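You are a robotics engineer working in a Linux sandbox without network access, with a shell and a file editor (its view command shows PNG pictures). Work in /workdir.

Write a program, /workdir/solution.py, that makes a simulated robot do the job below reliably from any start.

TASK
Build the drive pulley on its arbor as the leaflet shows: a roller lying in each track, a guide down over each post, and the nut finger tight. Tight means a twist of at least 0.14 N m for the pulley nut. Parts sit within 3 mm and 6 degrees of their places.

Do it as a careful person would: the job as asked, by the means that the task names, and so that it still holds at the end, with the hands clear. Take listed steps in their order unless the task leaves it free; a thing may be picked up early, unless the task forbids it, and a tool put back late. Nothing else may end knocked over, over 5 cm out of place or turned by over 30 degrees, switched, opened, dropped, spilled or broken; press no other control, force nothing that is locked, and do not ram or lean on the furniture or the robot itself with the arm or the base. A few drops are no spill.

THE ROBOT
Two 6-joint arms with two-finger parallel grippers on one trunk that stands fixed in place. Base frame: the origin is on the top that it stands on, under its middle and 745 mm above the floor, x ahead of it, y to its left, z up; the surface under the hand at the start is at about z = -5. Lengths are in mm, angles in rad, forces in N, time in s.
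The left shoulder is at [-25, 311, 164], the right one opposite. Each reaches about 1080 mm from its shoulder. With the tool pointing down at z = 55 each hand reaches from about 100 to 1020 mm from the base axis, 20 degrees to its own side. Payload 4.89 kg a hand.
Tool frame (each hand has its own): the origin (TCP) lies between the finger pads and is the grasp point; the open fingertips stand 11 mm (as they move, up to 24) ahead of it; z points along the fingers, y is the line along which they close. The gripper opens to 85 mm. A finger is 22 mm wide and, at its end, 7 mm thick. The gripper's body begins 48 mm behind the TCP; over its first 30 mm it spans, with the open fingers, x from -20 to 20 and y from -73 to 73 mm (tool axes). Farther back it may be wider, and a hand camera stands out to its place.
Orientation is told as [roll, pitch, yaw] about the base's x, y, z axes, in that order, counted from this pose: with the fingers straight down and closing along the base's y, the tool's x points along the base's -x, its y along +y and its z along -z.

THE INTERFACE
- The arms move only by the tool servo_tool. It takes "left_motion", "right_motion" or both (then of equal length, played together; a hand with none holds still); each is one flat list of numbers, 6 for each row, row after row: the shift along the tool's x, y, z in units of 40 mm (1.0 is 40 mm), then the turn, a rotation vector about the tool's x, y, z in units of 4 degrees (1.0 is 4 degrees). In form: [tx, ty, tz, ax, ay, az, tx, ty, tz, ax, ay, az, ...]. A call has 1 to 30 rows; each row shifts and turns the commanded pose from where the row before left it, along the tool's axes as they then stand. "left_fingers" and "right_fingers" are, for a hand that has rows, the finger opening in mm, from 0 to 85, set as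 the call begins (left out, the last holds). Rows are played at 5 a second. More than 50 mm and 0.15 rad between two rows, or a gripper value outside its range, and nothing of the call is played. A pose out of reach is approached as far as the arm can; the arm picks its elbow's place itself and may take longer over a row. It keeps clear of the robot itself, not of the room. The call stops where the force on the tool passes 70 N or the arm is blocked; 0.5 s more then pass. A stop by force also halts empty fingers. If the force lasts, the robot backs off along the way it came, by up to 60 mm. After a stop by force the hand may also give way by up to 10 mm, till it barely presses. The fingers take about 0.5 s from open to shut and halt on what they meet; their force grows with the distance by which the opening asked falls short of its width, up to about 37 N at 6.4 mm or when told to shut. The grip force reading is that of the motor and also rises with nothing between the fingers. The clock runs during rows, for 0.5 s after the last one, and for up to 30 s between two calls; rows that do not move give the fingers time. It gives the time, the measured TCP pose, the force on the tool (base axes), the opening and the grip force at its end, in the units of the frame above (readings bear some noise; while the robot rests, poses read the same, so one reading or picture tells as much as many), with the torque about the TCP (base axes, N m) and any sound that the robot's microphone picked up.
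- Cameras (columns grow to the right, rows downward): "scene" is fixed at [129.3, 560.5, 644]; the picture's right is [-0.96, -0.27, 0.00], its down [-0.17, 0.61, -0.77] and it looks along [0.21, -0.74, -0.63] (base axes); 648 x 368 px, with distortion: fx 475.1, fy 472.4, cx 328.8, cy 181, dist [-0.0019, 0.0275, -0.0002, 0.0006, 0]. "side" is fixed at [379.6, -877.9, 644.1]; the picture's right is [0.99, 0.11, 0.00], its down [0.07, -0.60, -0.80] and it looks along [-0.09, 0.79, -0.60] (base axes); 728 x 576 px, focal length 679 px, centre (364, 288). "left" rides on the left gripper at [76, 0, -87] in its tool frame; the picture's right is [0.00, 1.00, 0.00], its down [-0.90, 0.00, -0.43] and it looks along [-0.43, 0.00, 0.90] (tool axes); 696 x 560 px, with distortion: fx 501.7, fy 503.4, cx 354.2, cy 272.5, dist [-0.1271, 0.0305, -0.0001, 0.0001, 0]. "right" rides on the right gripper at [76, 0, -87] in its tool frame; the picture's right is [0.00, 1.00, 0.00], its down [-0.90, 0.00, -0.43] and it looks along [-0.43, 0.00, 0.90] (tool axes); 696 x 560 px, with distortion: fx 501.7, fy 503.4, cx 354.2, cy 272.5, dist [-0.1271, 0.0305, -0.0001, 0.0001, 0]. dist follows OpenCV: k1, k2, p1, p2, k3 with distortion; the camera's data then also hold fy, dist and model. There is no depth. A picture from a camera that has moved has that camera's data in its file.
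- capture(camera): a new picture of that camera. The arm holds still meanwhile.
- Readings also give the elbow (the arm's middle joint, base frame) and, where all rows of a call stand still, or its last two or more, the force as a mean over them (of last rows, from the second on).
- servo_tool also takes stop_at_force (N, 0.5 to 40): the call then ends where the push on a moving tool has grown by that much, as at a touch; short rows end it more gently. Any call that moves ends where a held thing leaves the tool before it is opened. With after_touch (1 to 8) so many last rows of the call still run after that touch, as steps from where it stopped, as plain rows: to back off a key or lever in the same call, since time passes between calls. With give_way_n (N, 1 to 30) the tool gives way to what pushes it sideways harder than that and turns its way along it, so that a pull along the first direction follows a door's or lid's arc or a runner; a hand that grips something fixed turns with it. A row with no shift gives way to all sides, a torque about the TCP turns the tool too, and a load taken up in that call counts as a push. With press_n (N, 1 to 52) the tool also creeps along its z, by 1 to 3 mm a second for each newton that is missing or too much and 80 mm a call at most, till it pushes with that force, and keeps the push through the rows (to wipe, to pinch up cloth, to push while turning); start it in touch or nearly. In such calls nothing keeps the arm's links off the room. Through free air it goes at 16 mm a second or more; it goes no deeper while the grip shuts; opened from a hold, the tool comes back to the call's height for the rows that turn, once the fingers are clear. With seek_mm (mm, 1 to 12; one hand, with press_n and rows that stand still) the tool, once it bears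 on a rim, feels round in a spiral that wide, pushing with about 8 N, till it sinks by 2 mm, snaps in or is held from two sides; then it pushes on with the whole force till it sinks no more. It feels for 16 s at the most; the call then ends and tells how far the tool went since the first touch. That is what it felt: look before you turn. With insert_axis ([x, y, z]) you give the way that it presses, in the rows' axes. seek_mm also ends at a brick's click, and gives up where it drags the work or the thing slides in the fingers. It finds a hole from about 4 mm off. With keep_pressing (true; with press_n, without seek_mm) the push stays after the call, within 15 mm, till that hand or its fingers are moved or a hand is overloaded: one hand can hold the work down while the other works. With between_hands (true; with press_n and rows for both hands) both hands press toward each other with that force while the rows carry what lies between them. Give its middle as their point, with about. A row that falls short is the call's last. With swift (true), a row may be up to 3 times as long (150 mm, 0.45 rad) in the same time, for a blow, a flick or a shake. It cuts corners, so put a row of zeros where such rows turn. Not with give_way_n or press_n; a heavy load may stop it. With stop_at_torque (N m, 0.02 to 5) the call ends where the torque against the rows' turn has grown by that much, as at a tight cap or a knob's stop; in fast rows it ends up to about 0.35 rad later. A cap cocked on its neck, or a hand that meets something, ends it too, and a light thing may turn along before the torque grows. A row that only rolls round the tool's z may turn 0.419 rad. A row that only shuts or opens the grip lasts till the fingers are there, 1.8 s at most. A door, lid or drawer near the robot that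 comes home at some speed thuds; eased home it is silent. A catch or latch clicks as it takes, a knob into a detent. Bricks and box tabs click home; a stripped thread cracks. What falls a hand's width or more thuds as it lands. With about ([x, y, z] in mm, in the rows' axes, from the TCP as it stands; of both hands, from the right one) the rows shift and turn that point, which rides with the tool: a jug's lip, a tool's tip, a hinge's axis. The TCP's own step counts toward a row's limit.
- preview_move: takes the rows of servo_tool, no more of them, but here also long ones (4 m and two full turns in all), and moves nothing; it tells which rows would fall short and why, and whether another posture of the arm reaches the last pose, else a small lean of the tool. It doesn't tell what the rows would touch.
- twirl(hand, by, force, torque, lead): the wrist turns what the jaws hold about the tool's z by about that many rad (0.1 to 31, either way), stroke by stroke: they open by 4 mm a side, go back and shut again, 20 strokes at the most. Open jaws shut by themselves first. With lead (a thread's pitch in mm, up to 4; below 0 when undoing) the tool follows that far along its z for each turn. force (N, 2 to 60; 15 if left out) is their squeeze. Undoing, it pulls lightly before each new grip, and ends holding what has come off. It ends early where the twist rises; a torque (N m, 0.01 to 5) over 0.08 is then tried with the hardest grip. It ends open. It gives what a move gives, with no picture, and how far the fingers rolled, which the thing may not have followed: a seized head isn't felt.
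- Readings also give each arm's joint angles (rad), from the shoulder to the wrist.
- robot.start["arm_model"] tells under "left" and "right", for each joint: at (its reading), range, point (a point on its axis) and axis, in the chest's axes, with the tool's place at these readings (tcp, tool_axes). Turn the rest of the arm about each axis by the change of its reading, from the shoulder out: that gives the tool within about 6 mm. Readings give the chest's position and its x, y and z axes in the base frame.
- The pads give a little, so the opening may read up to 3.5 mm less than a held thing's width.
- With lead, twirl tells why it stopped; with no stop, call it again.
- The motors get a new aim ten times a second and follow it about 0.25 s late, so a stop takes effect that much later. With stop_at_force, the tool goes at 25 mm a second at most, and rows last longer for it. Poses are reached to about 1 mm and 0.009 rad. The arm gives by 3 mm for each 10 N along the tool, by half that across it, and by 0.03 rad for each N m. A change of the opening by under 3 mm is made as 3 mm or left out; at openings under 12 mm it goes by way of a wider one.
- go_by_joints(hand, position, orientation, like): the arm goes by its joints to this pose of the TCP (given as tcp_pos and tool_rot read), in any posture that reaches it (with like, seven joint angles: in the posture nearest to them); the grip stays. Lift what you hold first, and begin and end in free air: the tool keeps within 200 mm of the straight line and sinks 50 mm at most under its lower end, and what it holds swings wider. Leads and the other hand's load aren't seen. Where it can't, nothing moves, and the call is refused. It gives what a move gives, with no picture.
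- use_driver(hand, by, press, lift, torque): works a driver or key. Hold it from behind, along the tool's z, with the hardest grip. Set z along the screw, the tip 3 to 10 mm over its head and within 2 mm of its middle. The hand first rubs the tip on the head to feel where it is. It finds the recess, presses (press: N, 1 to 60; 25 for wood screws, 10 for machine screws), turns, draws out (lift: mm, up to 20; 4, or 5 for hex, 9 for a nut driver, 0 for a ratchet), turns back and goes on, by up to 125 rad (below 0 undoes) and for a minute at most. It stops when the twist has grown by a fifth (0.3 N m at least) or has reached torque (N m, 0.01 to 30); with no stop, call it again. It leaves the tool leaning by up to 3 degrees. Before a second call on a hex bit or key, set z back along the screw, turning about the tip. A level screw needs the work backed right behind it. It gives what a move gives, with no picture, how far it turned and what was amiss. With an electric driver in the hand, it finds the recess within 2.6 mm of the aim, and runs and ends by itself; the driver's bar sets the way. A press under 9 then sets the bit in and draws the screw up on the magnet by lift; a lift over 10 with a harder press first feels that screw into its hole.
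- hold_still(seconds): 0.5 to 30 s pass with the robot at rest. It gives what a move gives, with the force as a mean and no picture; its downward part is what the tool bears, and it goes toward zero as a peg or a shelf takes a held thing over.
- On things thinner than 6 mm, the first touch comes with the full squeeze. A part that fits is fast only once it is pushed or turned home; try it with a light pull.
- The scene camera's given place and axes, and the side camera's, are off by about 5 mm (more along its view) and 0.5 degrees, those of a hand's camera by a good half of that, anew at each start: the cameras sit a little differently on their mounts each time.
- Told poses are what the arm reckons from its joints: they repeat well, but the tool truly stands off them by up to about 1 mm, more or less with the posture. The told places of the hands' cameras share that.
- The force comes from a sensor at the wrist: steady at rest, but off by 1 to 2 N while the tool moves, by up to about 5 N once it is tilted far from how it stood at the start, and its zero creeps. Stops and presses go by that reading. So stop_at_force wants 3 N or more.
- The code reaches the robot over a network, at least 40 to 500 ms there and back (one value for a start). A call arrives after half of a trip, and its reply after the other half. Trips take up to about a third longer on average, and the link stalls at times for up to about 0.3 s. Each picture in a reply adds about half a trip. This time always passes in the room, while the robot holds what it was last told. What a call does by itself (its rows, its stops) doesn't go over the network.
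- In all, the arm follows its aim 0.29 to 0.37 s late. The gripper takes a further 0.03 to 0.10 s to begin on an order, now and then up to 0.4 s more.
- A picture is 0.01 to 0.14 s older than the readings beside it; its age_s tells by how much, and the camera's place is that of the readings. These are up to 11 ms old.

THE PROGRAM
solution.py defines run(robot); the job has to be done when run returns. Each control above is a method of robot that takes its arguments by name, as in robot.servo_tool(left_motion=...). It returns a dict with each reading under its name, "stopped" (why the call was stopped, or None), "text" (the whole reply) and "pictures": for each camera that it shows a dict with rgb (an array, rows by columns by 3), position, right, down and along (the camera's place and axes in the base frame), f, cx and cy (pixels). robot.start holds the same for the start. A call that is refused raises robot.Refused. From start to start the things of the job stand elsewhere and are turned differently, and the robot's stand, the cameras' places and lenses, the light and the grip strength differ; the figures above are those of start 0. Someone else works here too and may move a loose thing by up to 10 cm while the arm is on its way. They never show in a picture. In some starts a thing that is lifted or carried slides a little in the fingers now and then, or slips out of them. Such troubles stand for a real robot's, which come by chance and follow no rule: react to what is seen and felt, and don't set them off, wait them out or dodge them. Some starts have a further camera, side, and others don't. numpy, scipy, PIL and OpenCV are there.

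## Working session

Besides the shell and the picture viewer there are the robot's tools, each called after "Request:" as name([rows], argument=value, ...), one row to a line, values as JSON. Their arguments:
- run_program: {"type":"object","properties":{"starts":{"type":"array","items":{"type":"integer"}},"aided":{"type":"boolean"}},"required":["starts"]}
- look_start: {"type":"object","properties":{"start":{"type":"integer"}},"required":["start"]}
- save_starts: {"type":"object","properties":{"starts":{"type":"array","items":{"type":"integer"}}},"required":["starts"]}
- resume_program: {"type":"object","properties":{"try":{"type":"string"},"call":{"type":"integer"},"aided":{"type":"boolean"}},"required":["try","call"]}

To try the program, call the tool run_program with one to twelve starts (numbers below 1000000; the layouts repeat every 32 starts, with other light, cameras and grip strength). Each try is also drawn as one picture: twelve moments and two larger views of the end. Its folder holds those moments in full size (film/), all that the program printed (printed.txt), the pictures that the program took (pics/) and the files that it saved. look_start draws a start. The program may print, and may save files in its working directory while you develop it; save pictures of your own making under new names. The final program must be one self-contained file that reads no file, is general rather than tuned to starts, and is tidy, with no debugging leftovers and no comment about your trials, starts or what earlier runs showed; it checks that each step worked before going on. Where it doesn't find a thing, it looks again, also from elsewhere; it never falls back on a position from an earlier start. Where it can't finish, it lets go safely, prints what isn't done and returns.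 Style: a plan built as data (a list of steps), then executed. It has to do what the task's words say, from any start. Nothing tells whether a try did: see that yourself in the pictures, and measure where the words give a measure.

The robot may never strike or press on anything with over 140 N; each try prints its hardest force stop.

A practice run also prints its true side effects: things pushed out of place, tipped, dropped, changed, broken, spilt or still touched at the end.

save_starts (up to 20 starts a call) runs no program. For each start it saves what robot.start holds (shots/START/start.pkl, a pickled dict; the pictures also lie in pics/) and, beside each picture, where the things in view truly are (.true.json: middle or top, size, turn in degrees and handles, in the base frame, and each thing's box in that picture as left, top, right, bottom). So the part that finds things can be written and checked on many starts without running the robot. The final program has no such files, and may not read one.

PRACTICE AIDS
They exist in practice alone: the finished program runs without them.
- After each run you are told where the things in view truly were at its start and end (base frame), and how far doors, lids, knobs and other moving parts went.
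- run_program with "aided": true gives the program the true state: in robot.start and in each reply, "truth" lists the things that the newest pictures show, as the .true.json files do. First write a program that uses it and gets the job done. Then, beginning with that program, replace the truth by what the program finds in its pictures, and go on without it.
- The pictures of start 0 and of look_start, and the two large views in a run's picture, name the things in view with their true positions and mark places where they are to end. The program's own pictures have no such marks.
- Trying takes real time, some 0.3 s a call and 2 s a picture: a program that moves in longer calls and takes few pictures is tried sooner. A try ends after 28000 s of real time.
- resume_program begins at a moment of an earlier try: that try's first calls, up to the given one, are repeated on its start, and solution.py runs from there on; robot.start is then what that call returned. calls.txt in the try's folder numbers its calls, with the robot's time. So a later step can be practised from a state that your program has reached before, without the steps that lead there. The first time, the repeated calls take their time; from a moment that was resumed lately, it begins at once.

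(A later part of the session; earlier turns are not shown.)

```bash
cd /workdir; wc -l src/*.py; ls; ls tries 2>/dev/null | tail -20; cat dev/sm.sh dev/at.sh dev/build.sh
```

```text
   259 src/10_geom.py
   164 src/20_arm.py
   145 src/30_view.py
    89 src/40_fit.py
   185 src/45_find.py
   268 src/50_rig.py
   187 src/60_bench.py
   331 src/70_hands.py
   330 src/80_job.py
  1958 total
bak
dev
log.txt
pics
runs
shots
solution.py
src
start0
view
# one line per mounted part: sinks, checks
for r in "$@"; do echo "== $r"; awk '/> reach_for/{match($0,/foot [^(]*/); p=substr($0,RSTART+5,RLENGTH-6); match($0,/np.float64\([0-9.]*/); printf "[%s c%s]", p, substr($0,RSTART+11,RLENGTH-11)} /> set_down/{printf " SD "} /seek_mm/{printf " W"} /> sink/{s=$0; sub(/\].*/,"",s); n=split(s,a," "); printf " %s%s", ($5~/True/?"":"x"), a[n]} /press_n.: [35]/{printf " P"} /twirl/{printf " T"} /> sits/{match($0,/(True|False) m [-0-9.]*/); printf " %s", substr($0,RSTART,RLENGTH)} /^!/{printf " !"} /> mount/{printf " %s\n", $6} END{print ""}' /workdir/runs/$r/log.txt | sed 's/True m /+/g; s/False m /NO/g; s/ m / /g' | tr '\n' ';'; echo; done
# log round a call: at.sh RUN from to
awk -v a=$2 -v b=$3 '{if (match($0,/^  #[0-9]+/)) n=substr($0,4,RLENGTH-3)+0} n>=a&&n<=b' /workdir/runs/$1/log.txt | awk '/preview/{if(p++<1)print substr($0,1,20) substr($0,index($0,"(row"),60); next}{p=0;print}' | sed "s/servo_tool //; s/_fingers//; s/stop_at_force/saf/; s/stopped in row//; s/(left hand)//; s/(right hand)//; s/np.float64//g; s/ eye .*//; s/{'stops so far.*//; s/ cpu [0-9.]*//; s/ t [0-9.]* / /" | cut -c1-${4:-170}
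cd /workdir; cat src/*.py dev/hooks.py | sed "s/^DROP = .*/DROP = ${1:-0}/" > solution.py; python -c "import solution"; rm -rf __pycache__
```

```bash
cd /workdir; cat src/10_geom.py src/20_arm.py
```

```text
import itertools
from dataclasses import dataclass, field
from functools import cache, cached_property

import cv2
import numpy as np
from scipy import ndimage
from scipy.spatial.transform import Rotation

X, Y, Z = np.eye(3)
PI = np.pi


# ---------------------------------------------------------------- poses

def turn(vector):
    """The rotation matrix of a rotation vector."""
    return cv2.Rodrigues(np.asarray(vector, float))[0]


def turn_of(matrix):
    """The rotation vector of a rotation matrix."""
    return Rotation.from_matrix(matrix).as_rotvec()


def pose(position=(0, 0, 0), axes=None):
    result = np.eye(4)
    result[:3, 3] = position
    if axes is not None:
        result[:3, :3] = axes
    return result


def inverse(frame):
    return pose(-frame[:3, 3] @ frame[:3, :3], frame[:3, :3].T)


def shifted(frame, offset):
    return pose(offset) @ frame


def nudged(frame, twist):
    """Shifts a frame and turns it about its origin."""
    return pose(frame[:3, 3] + twist[:3], turn(twist[3:]) @ frame[:3, :3])


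def spun(angle):
    return pose(axes=turn(Z * angle))


def carry_points(frame, points):
    return points @ frame[:3, :3].T + frame[:3, 3]


def local_points(frame, points):
    return (points - frame[:3, 3]) @ frame[:3, :3]


def length(vectors):
    return np.linalg.norm(vectors, axis=-1)


def unit(vectors):
    return vectors / np.maximum(length(vectors), 1e-9)[..., None]


def heading(vector):
    return np.arctan2(vector[1], vector[0])


def wrapped(angle):
    return (angle + PI) % (2 * PI) - PI


# ---------------------------------------------------------------- shapes

def circle(radius, corners=48, at=(0, 0), phase=0.0):
    angles = phase + np.arange(corners) * 2 * PI / corners
    return np.c_[np.cos(angles), np.sin(angles)] * radius + at


def rectangle(x0, x1, y0, y1):
    return np.array([[x0, y0], [x1, y0], [x1, y1], [x0, y1]], float)


class Slab:
    """An outline (anticlockwise), repeated round z or with a round bore, drawn out between two heights."""

    def __init__(self, outline, low, high, bore=0.0, copies=1, frame=None, rims=(True, True)):
        outlines = [np.asarray(outline, float) @ spun(k * 2 * PI / copies)[:2, :2].T for k in range(copies)]
        self.loops = outlines + ([circle(bore)[::-1]] if bore else [])
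        self.low, self.high, self.rims = low, high, rims
        self.frame = pose() if frame is None else frame
        self.walls = [carry_points(self.frame, np.array([np.c_[loop, np.full(len(loop), z)] for z in (low, high)]))
                      for loop in self.loops]
        self.hull = np.hstack(self.walls[:copies]).reshape(-1, 3)
        span = np.ptp(np.vstack(outlines), axis=0)
        border = 0.3 * span.max() + 5
        self.cell = (span.max() + 2 * border) / 500
        self.corner = np.vstack(outlines).min(0) - border
        inside = np.zeros(((span + 2 * border) / self.cell).astype(int)[::-1] + 1, np.uint8)
        drawn = [np.round((loop - self.corner) / self.cell * 16).astype(np.int32) for loop in self.loops]
        cv2.fillPoly(inside, drawn, 1, shift=4)
        self.field = self.cell * (cv2.distanceTransform(1 - inside, cv2.DIST_L2, 5)
                                  - cv2.distanceTransform(inside, cv2.DIST_L2, 5) + inside)

    def distance(self, points):
        """Signed distances of points from the surface."""
        points = local_points(self.frame, points)
        cells = (points[..., :2] - self.corner) / self.cell
        kept = np.clip(cells, 0, np.array(self.field.shape[::-1]) - 1)
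        index = np.rint(kept).astype(int)
        across = self.field[index[..., 1], index[..., 0]] + length(cells - kept) * self.cell
        along = np.maximum(self.low - points[..., 2], points[..., 2] - self.high)
        return np.where((across > 0) & (along > 0), np.hypot(across, along), np.maximum(across, along))

    def edges(self, eye, spacing):
        """Points and tangents on the edges that face the eye."""
        eye = local_points(self.frame, eye)
        points, tangents = [np.zeros((0, 3))], [np.zeros((0, 3))]
        for loop in self.loops:
            sides = np.roll(loop, -1, 0) - loop
            ways = unit(sides)
            facing = np.sum(ways[:, ::-1] * [1, -1] * (eye[:2] - loop), 1) > 0
            ends = np.cumsum(length(sides))
            steps = np.arange(spacing / 2, ends[-1], spacing)
            side = np.searchsorted(ends, steps)
            flat = loop[side] + sides[side] - ways[side] * (ends[side] - steps)[:, None]
            faces = (self.low, eye[2] < self.low), (self.high, eye[2] > self.high)
            for height, face_shows in itertools.compress(faces, self.rims):
                shown = facing[side] | face_shows
                points.append(np.c_[flat, np.full(len(flat), height)][shown])
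                tangents.append(np.c_[ways[side], np.zeros(len(flat))][shown])
            heights = np.arange(self.low + spacing / 2, self.high, spacing)
            for corner in loop[facing != np.roll(facing, 1)]:
                points.append(np.c_[np.tile(corner, (len(heights), 1)), heights])
                tangents.append(np.tile(Z, (len(heights), 1)))
        return carry_points(self.frame, np.vstack(points)), np.vstack(tangents) @ self.frame[:3, :3].T


class Wire:
    """A run of edges through some corners, and its mirror image across y."""

    def __init__(self, *corners):
        self.sides = [(start * flip, end * flip) for start, end in itertools.pairwise(np.array(corners, float))
                      for flip in ([1, 1, 1], [1, -1, 1])]

    def edges(self, eye, spacing):
        steps = [(start + unit(end - start) * step, unit(end - start)) for start, end in self.sides
                 for step in np.arange(spacing / 2, length(end - start), spacing)]
        return np.reshape(steps, (-1, 2, 3)).swapaxes(0, 1)


def post(radius, low, high, bore=0.0, rims=(False, True)):
    return Slab(circle(radius), low, high, bore, rims=rims)


def slotted(back, half_width):
    """A guide's outline: its slot opens towards +x."""
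    side = np.array([[back, -half_width], [8, -half_width], [8, -3], [-0.4, -3]])
    return np.vstack([side, side[::-1] * [1, -1]])


def notched_disc():
    """The ramp plate's outline: one of its three notches opens towards +x."""
    edge = np.arcsin(7.9 / 51)
    arc = np.linspace(edge, 2 * PI / 3 - edge, 24)
    third = np.vstack([[[36, -7.9], [36, 7.9]], 51 * np.c_[np.cos(arc), np.sin(arc)]])
    return np.vstack([third @ turn(Z * k * 2 * PI / 3)[:2, :2].T for k in range(3)])


@dataclass(eq=False)
class Kind:
    """What is known of a sort of thing. Its z axis is its own axis, pointing up in the finished pulley."""
    name: str
    colour: str
    slabs: list
    folds: int                                     # symmetry about z; 0 if it is round
    filling: list = field(default_factory=list)    # solid too, but with no edges to be relied on
    topples: tuple = ()                            # the turns that lay it on another side
    wires: tuple = ()                              # further edges

    def __post_init__(self):
        self.hull = np.vstack([slab.hull for slab in self.slabs + self.filling])
        self.radius = length(self.hull).max()

    def distance(self, points):
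        return np.min([slab.distance(points) for slab in self.slabs + self.filling], axis=0)


BOARD, RAIL_TOP = 8.0, 18.0
COLLAR_TOP, SHOULDER, ARBOR_TIP = 31.0, 79.5, 97.5
THREAD_PITCH = 1.75
TRACK_FLOOR, WEDGE_TOP, HUB_TOP, PLATE_THICKNESS = 13.5, 24.0, 27.4, 2.5
WEDGE = [[18.1, 0], [49.1, -17.9], [51.5, -9], [52.3, 0], [51.5, 9], [49.1, 17.9]]
SIDEWAYS = pose(axes=turn(X * PI / 2))
TOP_ONLY = (False, True)
ON_SIDE, PROPPED, LEANING = Y * PI / 2, Y * 1.2, Y * 0.75

ARBOR = Kind("arbor", "orange",
             [Slab(rectangle(-55, 55, -65, 65), 0, BOARD), post(20, 15, COLLAR_TOP),
              post(7, COLLAR_TOP, SHOULDER, rims=(False, False)), post(5, 95, ARBOR_TIP)], 2,
             [post(25, BOARD, 11), post(22, 11, 15), post(5.5, SHOULDER, 95)]
             + [Slab(circle(5.8, 12, (45, y)), BOARD, 12, copies=2) for y in (-55, 55)])
LEAFLET = Kind("leaflet", "light",
               [Slab([[-97, 0], [97, 0], [97, 3], [60, 265], [55, 265]], -210, 210, frame=SIDEWAYS)], 1)
ROLLER_BOARD = Kind("roller board", "yellow", [Slab(rectangle(-55, 55, -90, 90), 0, BOARD)], 2,
                    [Slab(rectangle(-40, 40, -67, 67), BOARD, 10)])
RING_BOARD = Kind("ring board", "yellow", [Slab(rectangle(-35, 35, -95, 95), 0, BOARD)], 2)
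RAILS = Kind("ring board's rails", "yellow", [Slab(rectangle(-30, 30, y - 4, y + 4), BOARD, RAIL_TOP) for y in (10, 60)], 1)
SPACER = Kind("black spacer ring", "dark", [Slab(circle(19), -1.5, 1.5, 7.5)], 0)
BUSH = Kind("steel bush", "grey", [Slab(circle(11), -17.2, 17.2, 7.5)], 0, topples=(ON_SIDE, PROPPED, LEANING))
HALF = Kind("pulley half", "light",
            [Slab(circle(57), 10.5, 14, 15), post(55.55, 14, 28.4, 52.2), Slab(circle(17.5), 0, HUB_TOP, 11.45),
             Slab(WEDGE, 23.5, 23.9, copies=6, rims=TOP_ONLY),
             Slab(rectangle(42.1, 55.55, -2.45, 2.45), 24, 41, copies=3, rims=TOP_ONLY),
             Slab(rectangle(42.1, 55.55, -1.15, 1.15), 42.6, 43, copies=3, rims=TOP_ONLY)], 3,
            [post(38, 5, TRACK_FLOOR, 11.6), Slab(WEDGE, TRACK_FLOOR, WEDGE_TOP, copies=6)])
ROLLER = Kind("roller weight", "red", [Slab(circle(10), -8.5, 8.5)], 0, topples=(ON_SIDE, PROPPED, LEANING))
PLATE = Kind("ramp plate", "yellow",
             [Slab(notched_disc(), 0, PLATE_THICKNESS, 7.4), post(13.3, PLATE_THICKNESS, 12.3, 7.4)], 3)
GUIDE = Kind("nylon guide", "white", [], 1,
             [Slab(slotted(-8, 10), 0.2, 8.5), Slab(slotted(-4.6, 7.2), -7, 3), Slab(slotted(-3.6, 6.2), -8.5, -4)],
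             (*(sign * turned for sign in (1, -1) for turned in (X * PI / 2, X * 1.2, ON_SIDE)), -Y * 1.15, X * PI),
             (Wire((-8, 0, 8.5), (-8, 10, 8.5), (8, 10, 8.5), (8, 3, 8.5), (-0.4, 3, 8.5), (-0.4, 0, 8.5)),
              Wire((8, 3, 8.5), (8, 3, -7), (8, 4.2, -8.5), (8, 6.2, -8.5), (8, 7.2, -7), (8, 7.2, 0), (8, 10, 0)),
              Wire((8, 10, 8.5), (8, 10, 0), (-8, 10, 0), (-8, 0, 0)), Wire((-8, 10, 8.5), (-8, 10, 0)),
              Wire((-4.6, 7.2, 0), (-4.6, 7.2, -7)), Wire((8, 6.2, -8.5), (-3.6, 6.2, -8.5), (-3.6, 0, -8.5))))
WASHER = Kind("pulley washer", "grey", [Slab(circle(14), -1.25, 1.25, 6.5)], 0)
NUT = Kind("pulley nut", "dark", [Slab(circle(10.97, 6, phase=PI / 6), -6, 6, 6.2)], 6, topples=(ON_SIDE, LEANING))


@dataclass(eq=False)
class Thing:
    kind: Kind
    frame: np.ndarray
    score: float = 0.0      # how well it matched its picture
    seat: object = None     # where it has been fitted

    @property
    def place(self):
        return self.frame[:3, 3]

    @property
    def top(self):
        return carry_points(self.frame, self.kind.hull)[:, 2].max()

    @property
    def foot(self):
        return carry_points(self.frame, self.kind.hull)[:, 2].min()

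    def distance(self, points):
        return self.kind.distance(local_points(self.frame, points))

    def overlaps(self, other):
        """Whether the two take up much the same patch of the table."""
        patches = [cv2.convexHull(np.float32(carry_points(thing.frame, thing.kind.hull)[:, :2]))
                   for thing in (self, other)]
        return cv2.intersectConvexConvex(*patches)[0] > 0.3 * min(map(cv2.contourArea, patches))


# ---------------------------------------------------------------- the arms

FINGERS_DOWN = np.diag([-1.0, 1.0, -1.0])
CAMERA_TILT = 0.444
CAMERA_PLACE = np.array([76.0, 0.0, -87.0])
CAMERA_AXIS = np.array([-np.sin(CAMERA_TILT), 0.0, np.cos(CAMERA_TILT)])
UPPER_ARM, FOREARM, SIDE_OFFSET, WRIST_LINK, TOOL_LENGTH = 425.0, 392.0, 134.0, 100.0, 242.0
WIDE_OPEN = 85.0
GIVE = 0.3    # mm for each newton
SLOP = np.repeat([0.7, 0.006], 3)


class Setback(Exception):
    """A step did not go as it should. The graver that is, the more of the step's attempts it uses up."""

    def __init__(self, reason, gravity=1):
        super().__init__(reason)
        self.gravity = gravity


def fingertip(opening):
    """How far the fingertips stand ahead of the TCP."""
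    return np.interp(opening, [0, 20, 28, 38, 50, 70, 85], [24.1, 24.0, 23.6, 22.6, 20.8, 16.0, 10.7])


def grid(xs, ys, zs):
    return np.stack(np.meshgrid(xs, ys, zs), -1).reshape(-1, 3).astype(float)


def balls(centres, radius):
    return np.concatenate([centres, np.full(centres.shape[:-1] + (1,), float(radius))], -1)


def capsule(start, end, radius, count):
    return balls(np.moveaxis(np.linspace(start, end, count), 0, -2), radius)


def hand_balls(opening):
    """The gripper as balls (x, y, z, radius) in the tool frame."""
    across = np.linspace(-11, 11, 7)
    finger = np.vstack([balls(grid(across, [0, 3.5, 7], [0]), 0),
                        balls(grid(across, [0, 7], [-3]), 0),
                        balls(grid(across[::2], [0, 7], [-8, -14, -21, -29, -37]), 0),
                        balls(grid([-5, 0, 5], [13.5], [-8, -14, -21, -29, -37]), 0),
                        capsule([-8, 11, -50], [-8, 24, -54], 11, 2), capsule([8, 11, -50], [8, 24, -54], 11, 2)])
    finger[:, :3] += [0, opening / 2, fingertip(opening)]
    finger = np.vstack([finger, capsule([0, opening / 2 + 20, fingertip(opening) - 64], [0, 56, -76], 18, 3)])
    return np.vstack([finger, finger * [1, -1, 1, 1], capsule([0, -18, -70], [0, 18, -70], 22, 3),
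                      capsule([0, 0, -120], [0, 0, -180], 41, 3), capsule([82, 0, -101], [55, 0, -115], 20, 2),
                      capsule([-44, 0, -97], [-44, 0, -112], 21, 2)])


MAST = np.vstack([capsule([0, 0, 10], [0, 0, 50], 55, 3), capsule([-80, 0, 100], [55, 0, 92], 34, 6),
                  capsule([-15, 0, 120], [-160, 0, 740], 30, 20), capsule([-130, 0, 840], [-100, 0, 840], 80, 2)])


def gap_between(these, those):
    """The least gap between two sets of balls, for each pose."""
    offsets = these[..., :, None, :3] - those[..., None, :, :3]
    return (length(offsets) - these[..., :, None, 3] - those[..., None, :, 3]).min((-1, -2))


class Arm:
    """One arm's state and kinematics. A posture is (swing, reach, height, pitch, lean, spin) of its wrist."""

    def __init__(self, name, start):
        self.name = name
        self.base = np.add(start["chest position"], start["arm_model"][name]["point"][0])
        self.mirror = np.array([1, -np.sign(self.base[1]), 1])
        self.mount = np.zeros(6)    # how its camera sits off its told place
        self.whites = []            # how grey has looked to that camera
        self.load = None            # the held Thing, with its frame in the tool's
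        self.grasp = None           # how that was taken
        self.read(start)
        self.aim = self.tool        # the commanded pose

    def read(self, reply):
        axes = Rotation.from_euler("xyz", reply[self.name + "_tool_rot"]).as_matrix() @ FINGERS_DOWN
        self.tool = pose(reply[self.name + "_tcp_pos"], axes)
        self.opening = reply[self.name + "_opening"]
        self.force = np.array(reply[self.name + "_force"])
        self.torque = np.array(reply[self.name + "_ft_torque"])

    def reckon_aim(self, intended):
        """The tool rests a little off the commanded pose, which is therefore not told by one reading."""
        offset = np.r_[(intended - self.tool)[:3, 3], turn_of(intended[:3, :3] @ self.tool[:3, :3].T)]
        self.aim = nudged(self.tool, 0.8 * np.clip(offset, -SLOP, SLOP))

    def reckon_aim_pressed(self):
        """After the robot has pressed downwards by itself, the commanded pose lies deeper by what the arm gives."""
        self.aim = shifted(self.tool, -GIVE * max(self.force[2], 0) * Z)

    @property
    def holds(self):
        """Whether it has a load, and that is still between the fingers."""
        return bool(self.load) and self.opening > self.grasp.width - 2.5

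    @property
    def held(self):
        """Its load, where that is now."""
        return Thing(self.load.kind, self.tool @ self.load.frame)

    @staticmethod
    def _axes(swing, pitch):
        ahead = np.stack([np.cos(swing), np.sin(swing), 0 * swing], -1)
        link = ahead * np.cos(pitch)[..., None] - Z * np.sin(pitch)[..., None]
        return ahead, np.cross(Z, ahead), link

    def posture(self, tools):
        along, side = tools[..., :3, 2] * self.mirror, tools[..., :3, 0] * self.mirror
        wrist = (tools[..., :3, 3] - self.base) * self.mirror - TOOL_LENGTH * along
        reach = np.sqrt(np.maximum(wrist[..., 0] ** 2 + wrist[..., 1] ** 2 - SIDE_OFFSET ** 2, 1))
        swing = wrapped(np.arctan2(wrist[..., 1], wrist[..., 0]) - np.arctan2(SIDE_OFFSET, reach))
        pitch = np.arctan2(-along[..., 0] * np.cos(swing) - along[..., 1] * np.sin(swing), -along[..., 2])
        _, inward, link = self._axes(swing, pitch)
        lean = np.arcsin(np.clip(-np.sum(along * inward, -1), -1, 1))
        spin = np.arctan2(np.sum(side * np.cross(link, along), -1), -np.sum(side * link, -1))
        return np.stack([swing, reach, wrist[..., 2], pitch, lean, spin], -1)

    def tools(self, postures):
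        swing, reach, height, pitch, lean, spin = np.moveaxis(postures[..., None], -2, 0)
        ahead, inward, link = self._axes(swing[..., 0], pitch[..., 0])
        along = -np.cross(link, inward) * np.cos(lean) - inward * np.sin(lean)
        side = -link * np.cos(spin) + np.cross(link, along) * np.sin(spin)
        place = ahead * reach + inward * SIDE_OFFSET + Z * height + TOOL_LENGTH * along
        side, along = side * self.mirror, along * self.mirror
        result = np.tile(np.eye(4), postures.shape[:-1] + (1, 1))
        result[..., :3, :] = np.stack([side, np.cross(along, side), along, place * self.mirror + self.base], -1)
        return result

    def leeway(self, tools):
        """How far each pose lies within the arm's range; angles count as arcs of 200 mm radius."""
        swing, reach, height, pitch, lean, spin = np.moveaxis(self.posture(tools), -1, 0)
        span = np.hypot(reach - WRIST_LINK * np.cos(pitch), height + WRIST_LINK * np.sin(pitch))
        return np.min([reach - 115, span - 155, UPPER_ARM + FOREARM - 5 - span,
                       200 * (2.93 - abs(swing)), 200 * (1.23 - abs(lean)), 200 * (2.98 - abs(spin))], axis=0)

    def link_balls(self, tools):
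        """The links as balls, for each tool pose: those up to the elbow, the forearm, and the wrist."""
        swing, reach, height, pitch = np.moveaxis(self.posture(tools)[..., :4, None], -2, 0)
        ahead, inward, link = self._axes(swing[..., 0], pitch[..., 0])
        ahead, inward, link = ahead * self.mirror, inward * self.mirror, link * self.mirror
        wrist = self.base + ahead * reach + Z * height + inward * SIDE_OFFSET
        reach, height = reach - WRIST_LINK * np.cos(pitch), height + WRIST_LINK * np.sin(pitch)
        span = np.hypot(reach, height)
        cosine = (UPPER_ARM ** 2 + span ** 2 - FOREARM ** 2) / (2 * UPPER_ARM * span)
        slope = np.arctan2(reach, height) - np.arccos(np.clip(cosine, -1, 1))
        base = self.base + 0 * ahead
        elbow = base + UPPER_ARM * (ahead * np.sin(slope) + Z * np.cos(slope))
        end, along = base + ahead * reach + Z * height, tools[..., :3, 2]
        upper = [capsule(base - 155 * Z, base - 125 * Z, 72, 2), capsule(base - 90 * Z, base + 25 * Z, 62, 4),
                 capsule(base + 50 * inward, base + 155 * inward, 62, 4),
                 capsule(base + 138 * inward, elbow + 138 * inward, 52, 10),
                 capsule(elbow + 20 * inward, elbow + 150 * inward, 60, 4)]
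        lower = [capsule(end - 15 * inward, end + 125 * inward, 42, 4), capsule(wrist - 110 * link, wrist, 42, 3),
                 capsule(wrist - 25 * along, wrist + 35 * along, 42, 2)]
        return np.concatenate(upper, -2), capsule(elbow, end, 42, 10), np.concatenate(lower, -2)

    def all_balls(self, tool):
        hand = hand_balls(WIDE_OPEN)
        hand = np.vstack([hand[hand[:, 3] > 0], capsule([0, -48, 0], [0, 48, 0], 22, 3)])
        return np.vstack([*self.link_balls(tool), np.c_[carry_points(tool, hand[:, :3]), hand[:, 3]]])
```

```bash
cd /workdir; cat src/50_rig.py src/60_bench.py
```

```text
# ---------------------------------------------------------------- moving about

BODY_MARGIN, ARM_MARGIN, ROOM_MARGIN, TRAVEL_MARGIN = 6.0, 18.0, 12.0, 14.0
DETOURS = sorted(itertools.product((-1, 0, 35, 75, 130, 200, 290), (0, -80, 80, -170, 170)),    # upwards, outwards
                 key=lambda detour: detour[0] + 0.6 * abs(detour[1]))
PARKINGS = [(swing, reach, 430.0, 0.0, 0.0, 0.0) for swing, reach in
            ((-1.2, 380), (-0.8, 380), (-1.7, 380), (-0.4, 380), (-2.3, 380), (0.0, 360), (-2.8, 380), (0.35, 340),
             (0.7, 340))]


def line(start, end, step=40.0, swing=0.13):
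    """Poses along a straight line, without the first."""
    rotation = turn_of(start[:3, :3].T @ end[:3, :3])
    shift = end[:3, 3] - start[:3, 3]
    count = max(1, int(np.ceil(max(length(shift) / step, length(rotation) / swing))))
    return [pose(start[:3, 3] + shift * k / count, start[:3, :3] @ turn(rotation * k / count))
            for k in range(1, count + 1)]


def rows_through(start, tools):
    rows = []
    for before, after in zip([start, *tools], tools):
        step = inverse(before) @ after
        rows += [*step[:3, 3] / 40, *np.degrees(turn_of(step[:3, :3])) / 4]
    return [float(value) for value in rows]


def spaced(tools, step, swing):
    """Thins a dense path out to rows that are no longer than given, and shorter at its ends."""
    shifts = length(np.diff(tools[:, :3, 3], axis=0))
    turns = np.linalg.norm(np.diff(tools[:, :3, :3], axis=0), axis=(1, 2)) / np.sqrt(2)
    progress = np.r_[0, np.cumsum(np.maximum(shifts / step, turns / swing))]
    paces = np.r_[0.5, np.ones(max(0, int(np.ceil(progress[-1] - 1.4)))), 0.6, 0.3]
    marks = np.cumsum(paces)[:-1] * progress[-1] / paces.sum()
    return tools[np.unique(np.r_[np.searchsorted(progress, marks), len(tools) - 1])]


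class Rig:
    """The robot, and what it knows of the room."""

    def __init__(self, robot):
        self.robot = robot
        self.arms = [Arm(name, robot.start) for name in ("right", "left")]
        self.active = self.arms[0]
        self.parked = set()
        self.calibrated = []
        self.things = []
        self.table = -5.0         # roughly; it is measured on the arbor's base
        self.unseen_up_to = 275.0    # anything may stand this high until the table has been looked over
        self.shyness = 0.0        # the further room that is kept since the robot's own guard stopped an arm
        self.wall = None          # (outward direction, distance)

    def other(self, arm):
        return self.arms[1 - self.arms.index(arm)]

    def note(self, reply):
        for arm in self.arms:
            arm.read(reply)
        return reply

    # ---- clearances

    def robot_room(self, arm, tools, opening):
        """The room to spare from the mast, the arm's own links, the wall and the leaflet, for each pose."""
        upper, forearm, wrist = arm.link_balls(tools)
        hand = self._hand(arm, tools, opening, coarse=True)
        whole = np.concatenate([upper[:, 6:], forearm, wrist, hand], 1)
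        room = np.min([gap_between(whole, MAST), gap_between(np.concatenate([wrist, hand], 1), upper),
                       gap_between(hand, forearm[:, :-1])], axis=0) - BODY_MARGIN - self.shyness / 2
        if self.wall is not None:
            room = np.minimum(room, (self.wall[1] - whole[..., :3] @ self.wall[0] - whole[..., 3])[:, 8:].min(1))
        for thing in self.things:
            if thing.kind is LEAFLET:
                bulk = whole[:, whole[0, :, 3] > 0]
                room = np.minimum(room, (thing.distance(bulk[..., :3]) - bulk[..., 3]).min(1) - ROOM_MARGIN)
        return np.minimum(room, arm.leeway(tools))

    def room_from_other(self, arm, tools, opening, other_tool):
        whole = np.concatenate([*arm.link_balls(tools), self._hand(arm, tools, opening, coarse=True)], 1)
        return gap_between(whole, self.other(arm).all_balls(other_tool)) - ARM_MARGIN - self.shyness

    def gap_to_things(self, arm, tools, opening, ignore=()):
        """The gap between the hand, with its load, and the things on the table, for each pose."""
        hand = np.concatenate([self._hand(arm, tools, opening), arm.link_balls(tools)[2]], 1)
        gaps = hand[..., 2] - hand[..., 3] - self.table - self.unseen_up_to
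        for thing in self.things:
            near = length(hand[..., :3] - thing.place) - hand[..., 3] < thing.kind.radius + 20
            if thing not in ignore and near.any():
                gaps[near] = np.minimum(gaps[near], thing.distance(hand[near][:, :3]) - hand[near][:, 3])
        return gaps.min(1)

    @staticmethod
    def _hand(arm, tools, opening, coarse=False):
        hand = hand_balls(opening)
        if arm.load:
            hull = arm.load.kind.hull
            hand = np.vstack([hand, balls(carry_points(arm.load.frame, hull[::1 + len(hull) // 90]), 0)])
        if coarse:
            hand = np.vstack([hand[hand[:, 3] > 0], hand[hand[:, 3] == 0][::9]])
        places = np.einsum("nij,mj->nmi", tools[:, :3, :3], hand[:, :3]) + tools[:, None, :3, 3]
        return np.concatenate([places, np.broadcast_to(hand[:, 3:], places.shape[:2] + (1,))], -1)

    # ---- routes

    def paths(self, arm, goal, opening):
        """Yields the paths to a pose that are clear of everything but the other arm, the shortest first."""
        ends = np.array([arm.tool, goal])
        room = min(self.robot_room(arm, ends, opening).min() - 2, 8)
        gap = min(self.gap_to_things(arm, ends, opening).min() - 2, TRAVEL_MARGIN)
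        share = np.linspace(0, 1, 600)
        for rise, bulge in DETOURS:
            lifted = ends.copy()
            if rise >= 0:
                lifted[:, 2, 3] = ends[:, 2, 3].max() + rise
            postures = np.linspace(*arm.posture(lifted), len(share))
            postures[:, 1] += bulge * np.sin(PI * share)
            across = arm.tools(postures)
            across[:, 2, 3] = np.linspace(*lifted[:, 2, 3], len(share))
            path = np.concatenate([np.linspace(ends[0], lifted[0], 200), across, np.linspace(lifted[1], ends[1], 200)])
            samples = spaced(path, 20, 0.12)
            if (arm.leeway(samples).min() >= room and self.robot_room(arm, samples, opening).min() >= room
                    and self.gap_to_things(arm, samples, opening).min() >= gap):
                yield path

    def route(self, arm, paths, opening, other_tool):
        """Poses along the first of the paths that the other arm leaves clear, or None."""
        for path in paths:
            rooms = self.room_from_other(arm, np.array([path[0], *spaced(path, 20, 0.12)]), opening, other_tool)
            if rooms[-1] > 0 and rooms.min() >= min(rooms[0] - 2, rooms[-1] - 2, 16):
                return list(spaced(path, 28 if arm.load else 39, 0.13))
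        return None

    def accepts(self, arm, tools):
        """Whether the robot's own check lets the arm pass through these poses."""
        tools = tools[::-(1 + len(tools) // 30)][::-1]
        try:
            reply = self.robot.preview_move(**{arm.name + "_motion": rows_through(arm.aim, tools)})
        except self.robot.Refused:
            return False
        return not any("would fall short" in key for key in reply)

    def parkings(self, arm):
        stands = arm.tools(np.array(PARKINGS))
        return list(stands[self.robot_room(arm, stands, arm.opening) > 15]) if self.wall else []

    def stands_for(self, arm, tools, opening):
        """The poses in which the other arm may wait while this one takes the given ones; cramped ones last."""
        other = self.other(arm)
        stands = self.parkings(other)
        if other in self.parked or not stands:
            stands.insert(0, other.tool)
        rooms = np.array([self.room_from_other(arm, np.array(tools), opening, stand).min() for stand in stands])
        return [stands[k] for k in np.argsort(-np.minimum(rooms // 8, 3), kind="stable") if rooms[k] > 0]

    def park(self, arm, stand):
        """Takes an arm to a pose in which it waits. Tells whether there was a way."""
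        way = self.route(arm, self.paths(arm, stand, arm.opening), arm.opening, self.other(arm).tool)
        if way is None or not self.accepts(arm, way):
            return False
        self.move(arm, way)
        self.parked.add(arm)
        return True

    def travel(self, arm, goal, then=(), fingers=None, sight=None):
        """Goes to a pose, with room left for the poses that follow. Tells whether there was a way."""
        other = self.other(arm)
        opening = arm.opening if fingers is None else fingers
        stands = [stand for stand in self.stands_for(arm, [goal, *then], opening)
                  if sight is None or gap_between(sight, other.all_balls(stand)) > 0]
        cramped = fingers is not None and self.gap_to_things(arm, arm.tool[None], fingers)[0] < 2
        paths, in_the_way = self.paths(arm, goal, arm.opening if cramped else opening), False
        for stand, paths in zip(stands, itertools.tee(paths, len(stands))):
            way = self.route(arm, paths, opening, stand)
            if way and (stand is other.tool or self.park(other, stand)):
                if not self.accepts(arm, way + list(then)):
                    return False
                self.active = arm
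                self.parked.discard(arm)
                self.move(arm, way + [goal], None if cramped else fingers)
                if cramped:
                    self.set_fingers(arm, fingers)
                return True
            in_the_way = in_the_way or bool(way)
        return (in_the_way and arm not in self.parked and any(self.park(arm, stand) for stand in self.parkings(arm))
                and self.travel(arm, goal, then, fingers, sight))

    def edge_out(self, arm):
        """Leaves a cramped spot in short straight steps."""
        ways = unit(grid((0, -1, 1), (0, -1, 1), (0, 1)))
        for _ in range(8):
            tools = np.array([shifted(arm.tool, 12 * way) for way in ways])
            rooms = np.minimum(self.robot_room(arm, tools, arm.opening),
                               self.room_from_other(arm, tools, arm.opening, self.other(arm).tool))
            gaps = self.gap_to_things(arm, tools, arm.opening)
            gains = np.minimum(rooms, 60) - min(rooms[0], 60) + 4 * np.minimum(gaps - min(gaps[0], 8), 0)
            if gains.max() < 2:
                return
            self.move(arm, [tools[gains.argmax()]])

    # ---- motion

    def play(self, arm, tools, fingers=None, **options):
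        """Plays rows through the given poses. Gives the reason if they were stopped."""
        if fingers is not None:
            options[arm.name + "_fingers"] = float(fingers)
        while len(tools):
            batch, tools = list(tools[:30]), list(tools[30:])
            options[arm.name + "_motion"] = rows_through(arm.aim, batch)
            stopped = self.note(self.robot.servo_tool(**options))["stopped"]
            arm.reckon_aim(arm.tool if stopped else batch[-1])
            self.shyness += 12 * ("arm near" in (stopped or ""))
            if stopped and "left the tool" in stopped and not arm.load:    # bent fingertips only sprang back
                tools = batch[np.argmin([np.linalg.norm(tool - arm.tool) for tool in batch]):] + tools
            elif stopped or length(arm.tool[:3, 3] - batch[-1][:3, 3]) > 9:
                return stopped or "the arm fell short"
        return None

    def move(self, arm, tools, fingers=None):
        stopped = self.play(arm, tools, fingers)
        if stopped:
            raise Setback(stopped)

    def set_fingers(self, arm, opening):
        self.play(arm, [arm.aim] * 3, opening)

    # ---- looking

    def snap(self, arm):
        picture = self.robot.capture(camera=arm.name)["pictures"][arm.name]
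        other = self.other(arm)
        return View(picture, arm, np.vstack([MAST, other.all_balls(other.tool), arm.link_balls(arm.tool)[0]]))

    def look_at(self, target, distance, arms=None, like=None, unlike=(), spot=18.0):
        """Takes a picture of a point from above: with a tool turned as `like`, if possible, and from
        elsewhere than the eyes `unlike`. Gives None if no hand can get a clear sight of it."""
        leans = [0 * Z] + [turn(Z * k * PI / 4) @ X * lean for lean in (0.25, 0.5, 0.75) for k in range(8)]
        axes = np.array([turn(lean) @ turn(Z * k * PI / 6) @ FINGERS_DOWN @ turn(Y * CAMERA_TILT)
                         for lean in leans for k in range(12)])
        eyes = target - distance * axes @ CAMERA_AXIS
        tools = np.array([pose(eye - axis @ CAMERA_PLACE, axis) for eye, axis in zip(eyes, axes)])
        cost = 4 * np.repeat(length(np.array(leans)), 12) + 1.5 * np.arccos(np.clip(-axes[:, 2, 2], -1, 1))
        if like is not None:
            cost = 10 * np.linalg.norm(axes - like, axis=(1, 2))
        for eye in unlike:
            cost += 12 * np.maximum(0, 0.45 - length(unit(eyes - target) - unit(eye - target)))
        choices = []
        for arm in arms or self.calibrated or self.arms:
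            spin = abs(arm.posture(tools)[:, 5] - arm.posture(arm.tool)[5])
            choices += [(cost[k] + 0.2 * spin[k] + 1.2 * (arm is not self.active), k, arm)
                        for k in np.flatnonzero(arm.leeway(tools) > 8)]
        tries = 0
        for _, k, arm in sorted(choices, key=lambda choice: choice[0]):
            tool = tools[k:k + 1]
            sight = np.linspace([*target + 10 * Z, spot], [*eyes[k], 0], 14)
            in_the_way = [thing.distance(sight[2:, :3]) - sight[2:, 3] for thing in self.things
                          if length(thing.place[:2] - target[:2]) > 15 and thing.kind.radius > 50]
            if (self.robot_room(arm, tool, WIDE_OPEN) < 20 or self.gap_to_things(arm, tool, WIDE_OPEN) < TRAVEL_MARGIN
                    or gap_between(sight, np.vstack([MAST, arm.link_balls(tool[0])[0]])) < 0
                    or np.min(in_the_way, initial=0) < -4):
                continue
            if self.travel(arm, tools[k], fingers=WIDE_OPEN, sight=sight):
                return self.snap(arm)
            tries += 1
            if tries == 15:
                break
        return None


# ---------------------------------------------------------------- keeping track of the table

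FAR, NEAR = 470.0, 250.0
LARGE_PARTS, SMALL_PARTS = (HALF, PLATE), (SPACER, BUSH, ROLLER, GUIDE, WASHER, NUT)
FIRST_LOOKS = [(320, -60), (300, -280), (300, 200), (520, -150), (520, 150)]                   # in the base frame
OVERVIEW = [(0, 0), (130, -300), (-150, -280), (-200, 0), (-150, 280), (130, 300), (170, 0)]    # in the arbor's frame
CALIBRATION = [(-1.5, 0.0, 235), (-0.5, -0.3, 235), (0.0, 0.44, 420), (0.5, 0.75, 235), (1.5, 0.0, 235)]
WALL_BEHIND_ARBOR = 500.0
CROWDING = 100.0
PERCHES = {HALF: (36, 43, 50, 57, 64), PLATE: (76.5,), NUT: (96,)}    # how high a part may stay that falls onto the shaft


class Bench(Rig):
    """Finds out, and keeps track of, what lies where."""

    def __init__(self, robot):
        super().__init__(robot)
        self.astray = {}    # the kinds of which a part has got away, and over which spot
        self.tried = []     # the tool's poses in all grasps so far

    def one(self, kind):
        """The surest thing of a kind; the one on the arbor, if there is one."""
        return max((thing for thing in self.things if thing.kind is kind), default=None,
                   key=lambda thing: (bool(thing.seat), thing.score))

    def loose(self, *kinds):
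        return [thing for thing in self.things if thing.kind in kinds and not thing.seat]

    def neighbours(self, thing):
        return [other for other in self.things if other is not thing and other.kind is not LEAFLET
                and length(other.place - thing.place) < other.kind.radius + thing.kind.radius + 40]

    def beside_arbor(self, x, y):
        return carry_points(self.one(ARBOR).frame, np.array([x, y, 0.0]))

    def off_axis(self, places):
        return length((places - self.one(ARBOR).place)[..., :2])

    def find_arbor(self):
        camera = self.robot.start["pictures"]["scene"]    # it is trained on the work
        sight = np.linspace(camera["position"], camera["position"] + 2000 * np.array(camera["along"]), 200)
        if sight[length(sight[:, :2] - FIRST_LOOKS[0]).argmin(), 2] > 620:
            raise Setback("the work lies on a top high above the robot's shoulders", np.inf)
        for arm in self.arms:
            self.move(arm, line(arm.tool, shifted(arm.tool, Z * max(3, 400 - arm.tool[2, 3]))))
        for x, y in FIRST_LOOKS:
            view = self.look_at(np.array([x, y, self.table]), FAR)
            for arbor in recognise([ARBOR], view, self.table, []) if view else []:
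                around = view.project(carry_points(arbor.frame, np.c_[circle(95), np.zeros(48)]))
                if arbor.score > 0.62 and view.at(view.colours["mat"], around).mean() > 0.35:
                    arbor.frame = arbor.frame @ spun(PI * (arbor.frame[0, 0] < 0))
                    self.things.append(arbor)
                    return
        raise Setback("the arbor was not found")

    def find_surroundings(self):
        arbor, views = self.one(ARBOR), []
        self.wall = arbor.frame[:3, 0], arbor.frame[:3, 0] @ arbor.place + WALL_BEHIND_ARBOR
        for y in (-170, 170, 0, -330, 330):
            views += filter(None, [self.look_at(self.beside_arbor(200, y), FAR)])
            leaflet = find_leaflet(views, arbor) if len(views) > 1 else None
            if leaflet:
                self.things.append(leaflet)
                self.unseen_up_to = 50.0
                return
        raise Setback("the leaflet's stand was not found, so the hands cannot keep clear of it")

    def calibrate(self):
        """Measures the arbor and the mounts of the hand cameras together, from several sides."""
        arbor = self.one(ARBOR)
        for arm in (self.other(self.active), self.active):
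            facing = heading(arbor.place - arm.base)
            views = [self.look_at(arbor.place + 25 * Z, distance, [arm], turn(Z * (facing + yaw)) @ FINGERS_DOWN
                                  @ turn(Y * tilt)) for yaw, tilt, distance in CALIBRATION]
            views = list(filter(None, views))
            if len(views) < 4:
                continue
            measured = arbor
            for reach in (20, 10, 5, 3, 1):
                measured = fit(measured, views, UPRIGHT, reach, arm=arm)
            if np.median([evidence(measured, view, []).all_round for view in views]) < 0.62:
                continue
            if not self.calibrated:
                arbor.frame, self.table = measured.frame, measured.place[2]
            self.calibrated.append(arm)
        if not self.calibrated:
            raise Setback("the hand cameras could not be calibrated on the arbor")

    def survey(self):
        views = [self.look_at(self.beside_arbor(x, y), FAR) for x, y in OVERVIEW]
        views, standing = list(filter(None, views)), list(self.things)
        boards = [board for view in views for board in recognise((RING_BOARD, ROLLER_BOARD), view, self.table, standing)]
        for board in sorted(boards, key=lambda board: -board.score):
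            if not self.one(board.kind) and not any(board.overlaps(thing) for thing in self.things):
                self.things.append(board)
        for view in views:
            self.study(view)
        for board in self.loose(RING_BOARD):
            self.things.append(min((Thing(RAILS, board.frame @ spun(angle)) for angle in (0, PI)),
                                   key=lambda rails: sum(min(rails.distance(ring.place), 20) for ring in self.loose(*RINGS))))
        self.unseen_up_to = 0.0

    def follow_boards(self, place, views):
        """Measures the boards by a place again, for a finger may have shifted them."""
        for board in self.loose(RING_BOARD, ROLLER_BOARD):
            if board.distance(place) < 45:
                others = self.neighbours(board)
                found = fit(fit(board, views, SLIGHTLY, 8, others), views, SLIGHTLY, 2, others)
                if evidence(found, views[0], others).edges > evidence(board, views[0], others).edges + 0.05:
                    motion = found.frame @ inverse(board.frame)
                    for thing in [board] + self.loose(RAILS) * (board.kind is RING_BOARD):
                        thing.frame = motion @ thing.frame

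    def study(self, view):
        """Brings what is known of the loose parts up to date with a picture. Gives those that it shows."""
        shown = []
        for kinds in (LARGE_PARTS, SMALL_PARTS):
            known = self.loose(*kinds)
            hiders = [thing for thing in self.things if thing not in self.loose(*kinds, *SMALL_PARTS, RAILS)]
            seen = recognise(kinds, view, self.table, hiders) + self.strays(kinds, view, hiders)
            for old in known:
                rivals = [new for new in seen if new.overlaps(old)]
                if self.in_plain_sight(old, view) or any(new.score > old.score for new in rivals):
                    self.things.remove(old)
                else:
                    seen = [new for new in seen if new not in rivals]
            self.things += seen
            shown += seen
        return shown

    def strays(self, kinds, view, hiders):
        """The parts that got away and lie on the pulley, or have caught on the shaft."""
        half, plate, found = self.one(HALF), self.one(PLATE), []
        for kind in set(self.astray).intersection(kinds):
            if kind in PERCHES and not any(thing.kind is kind for thing in hiders):
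                perched = [thing for height in PERCHES[kind] for thing in recognise([kind], view, self.table + height, [])
                           if self.off_axis(thing.place) < 6 and thing.score > FAIR_MATCH]
                found += sorted(perched, key=lambda thing: thing.score)[-1:]
            if kind in SMALL_PARTS and half and half.seat:
                level = plate.place[2] + PLATE_THICKNESS if plate and plate.seat else half.place[2] + WEDGE_TOP
                others = [thing for thing in hiders + found if thing.kind is kind]
                found += recognise([kind], view, level, hiders, view.silhouette([half]) & ~view.silhouette(others))
        return found

    def in_plain_sight(self, thing, view):
        if length(thing.place - view.eye) > 1.3 * NEAR:
            return False
        hull = carry_points(thing.frame, thing.kind.hull)
        free = view.open & (view.relief(self.neighbours(thing)) < thing.top + 3)
        return view.at(free, view.project(hull)).mean() > 0.75

    def round_arbor(self, *kinds):
        """Yields the loose things of these kinds that lie on the pulley or close by it."""
        return self.seek(kinds, [(self.beside_arbor(0, 0), 1.1 * NEAR)] * 3, CROWDING)

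    def anywhere(self, kind):
        """Yields the loose things of a kind, looking for them ever farther afield."""
        places = sorted(grid(np.arange(-340, 341, 170), np.arange(-600, 601, 200), [0]), key=length)
        looks = [(self.beside_arbor(x, y), FAR) for x, y in OVERVIEW]
        if kind in self.astray:
            yield from self.round_arbor(kind)
            under_pulley = [(self.beside_arbor(x, y), 0.9 * NEAR) for x, y in circle(48, 5)]
            looks = [(self.astray[kind], 1.2 * NEAR)] + under_pulley * (self.one(HALF) in self.stack) + looks
        yield from self.seek([kind], looks + [(self.beside_arbor(x, y), 1.2 * NEAR) for x, y, _ in places])

    def seek(self, kinds, looks, radius=np.inf):
        """Yields loose things of these kinds within a radius of the arbor, the surest first, each with a close
        picture of it. Whenever it knows of no more, it takes the next of the looks."""
        eyes, examined = [], []
        while True:
            fresh = [thing for thing in self.loose(*kinds) if self.off_axis(thing.place) < radius
                     and sum(length(thing.place - place) < 12 for place in examined) < 2]
            if fresh:
                target = max(fresh, key=lambda thing: thing.score)
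                examined.append(target.place)
                view = self.look_at(target.place, NEAR, unlike=eyes[-1:], spot=min(target.kind.radius + 4, 40))
            elif looks:
                view = self.look_at(*looks.pop(0), unlike=eyes[-2:])
            else:
                return
            if view:
                eyes.append(view.eye)
                for thing in self.study(view):
                    if fresh and thing.kind in kinds and length(thing.place - target.place) < 25:
                        yield thing, view
```

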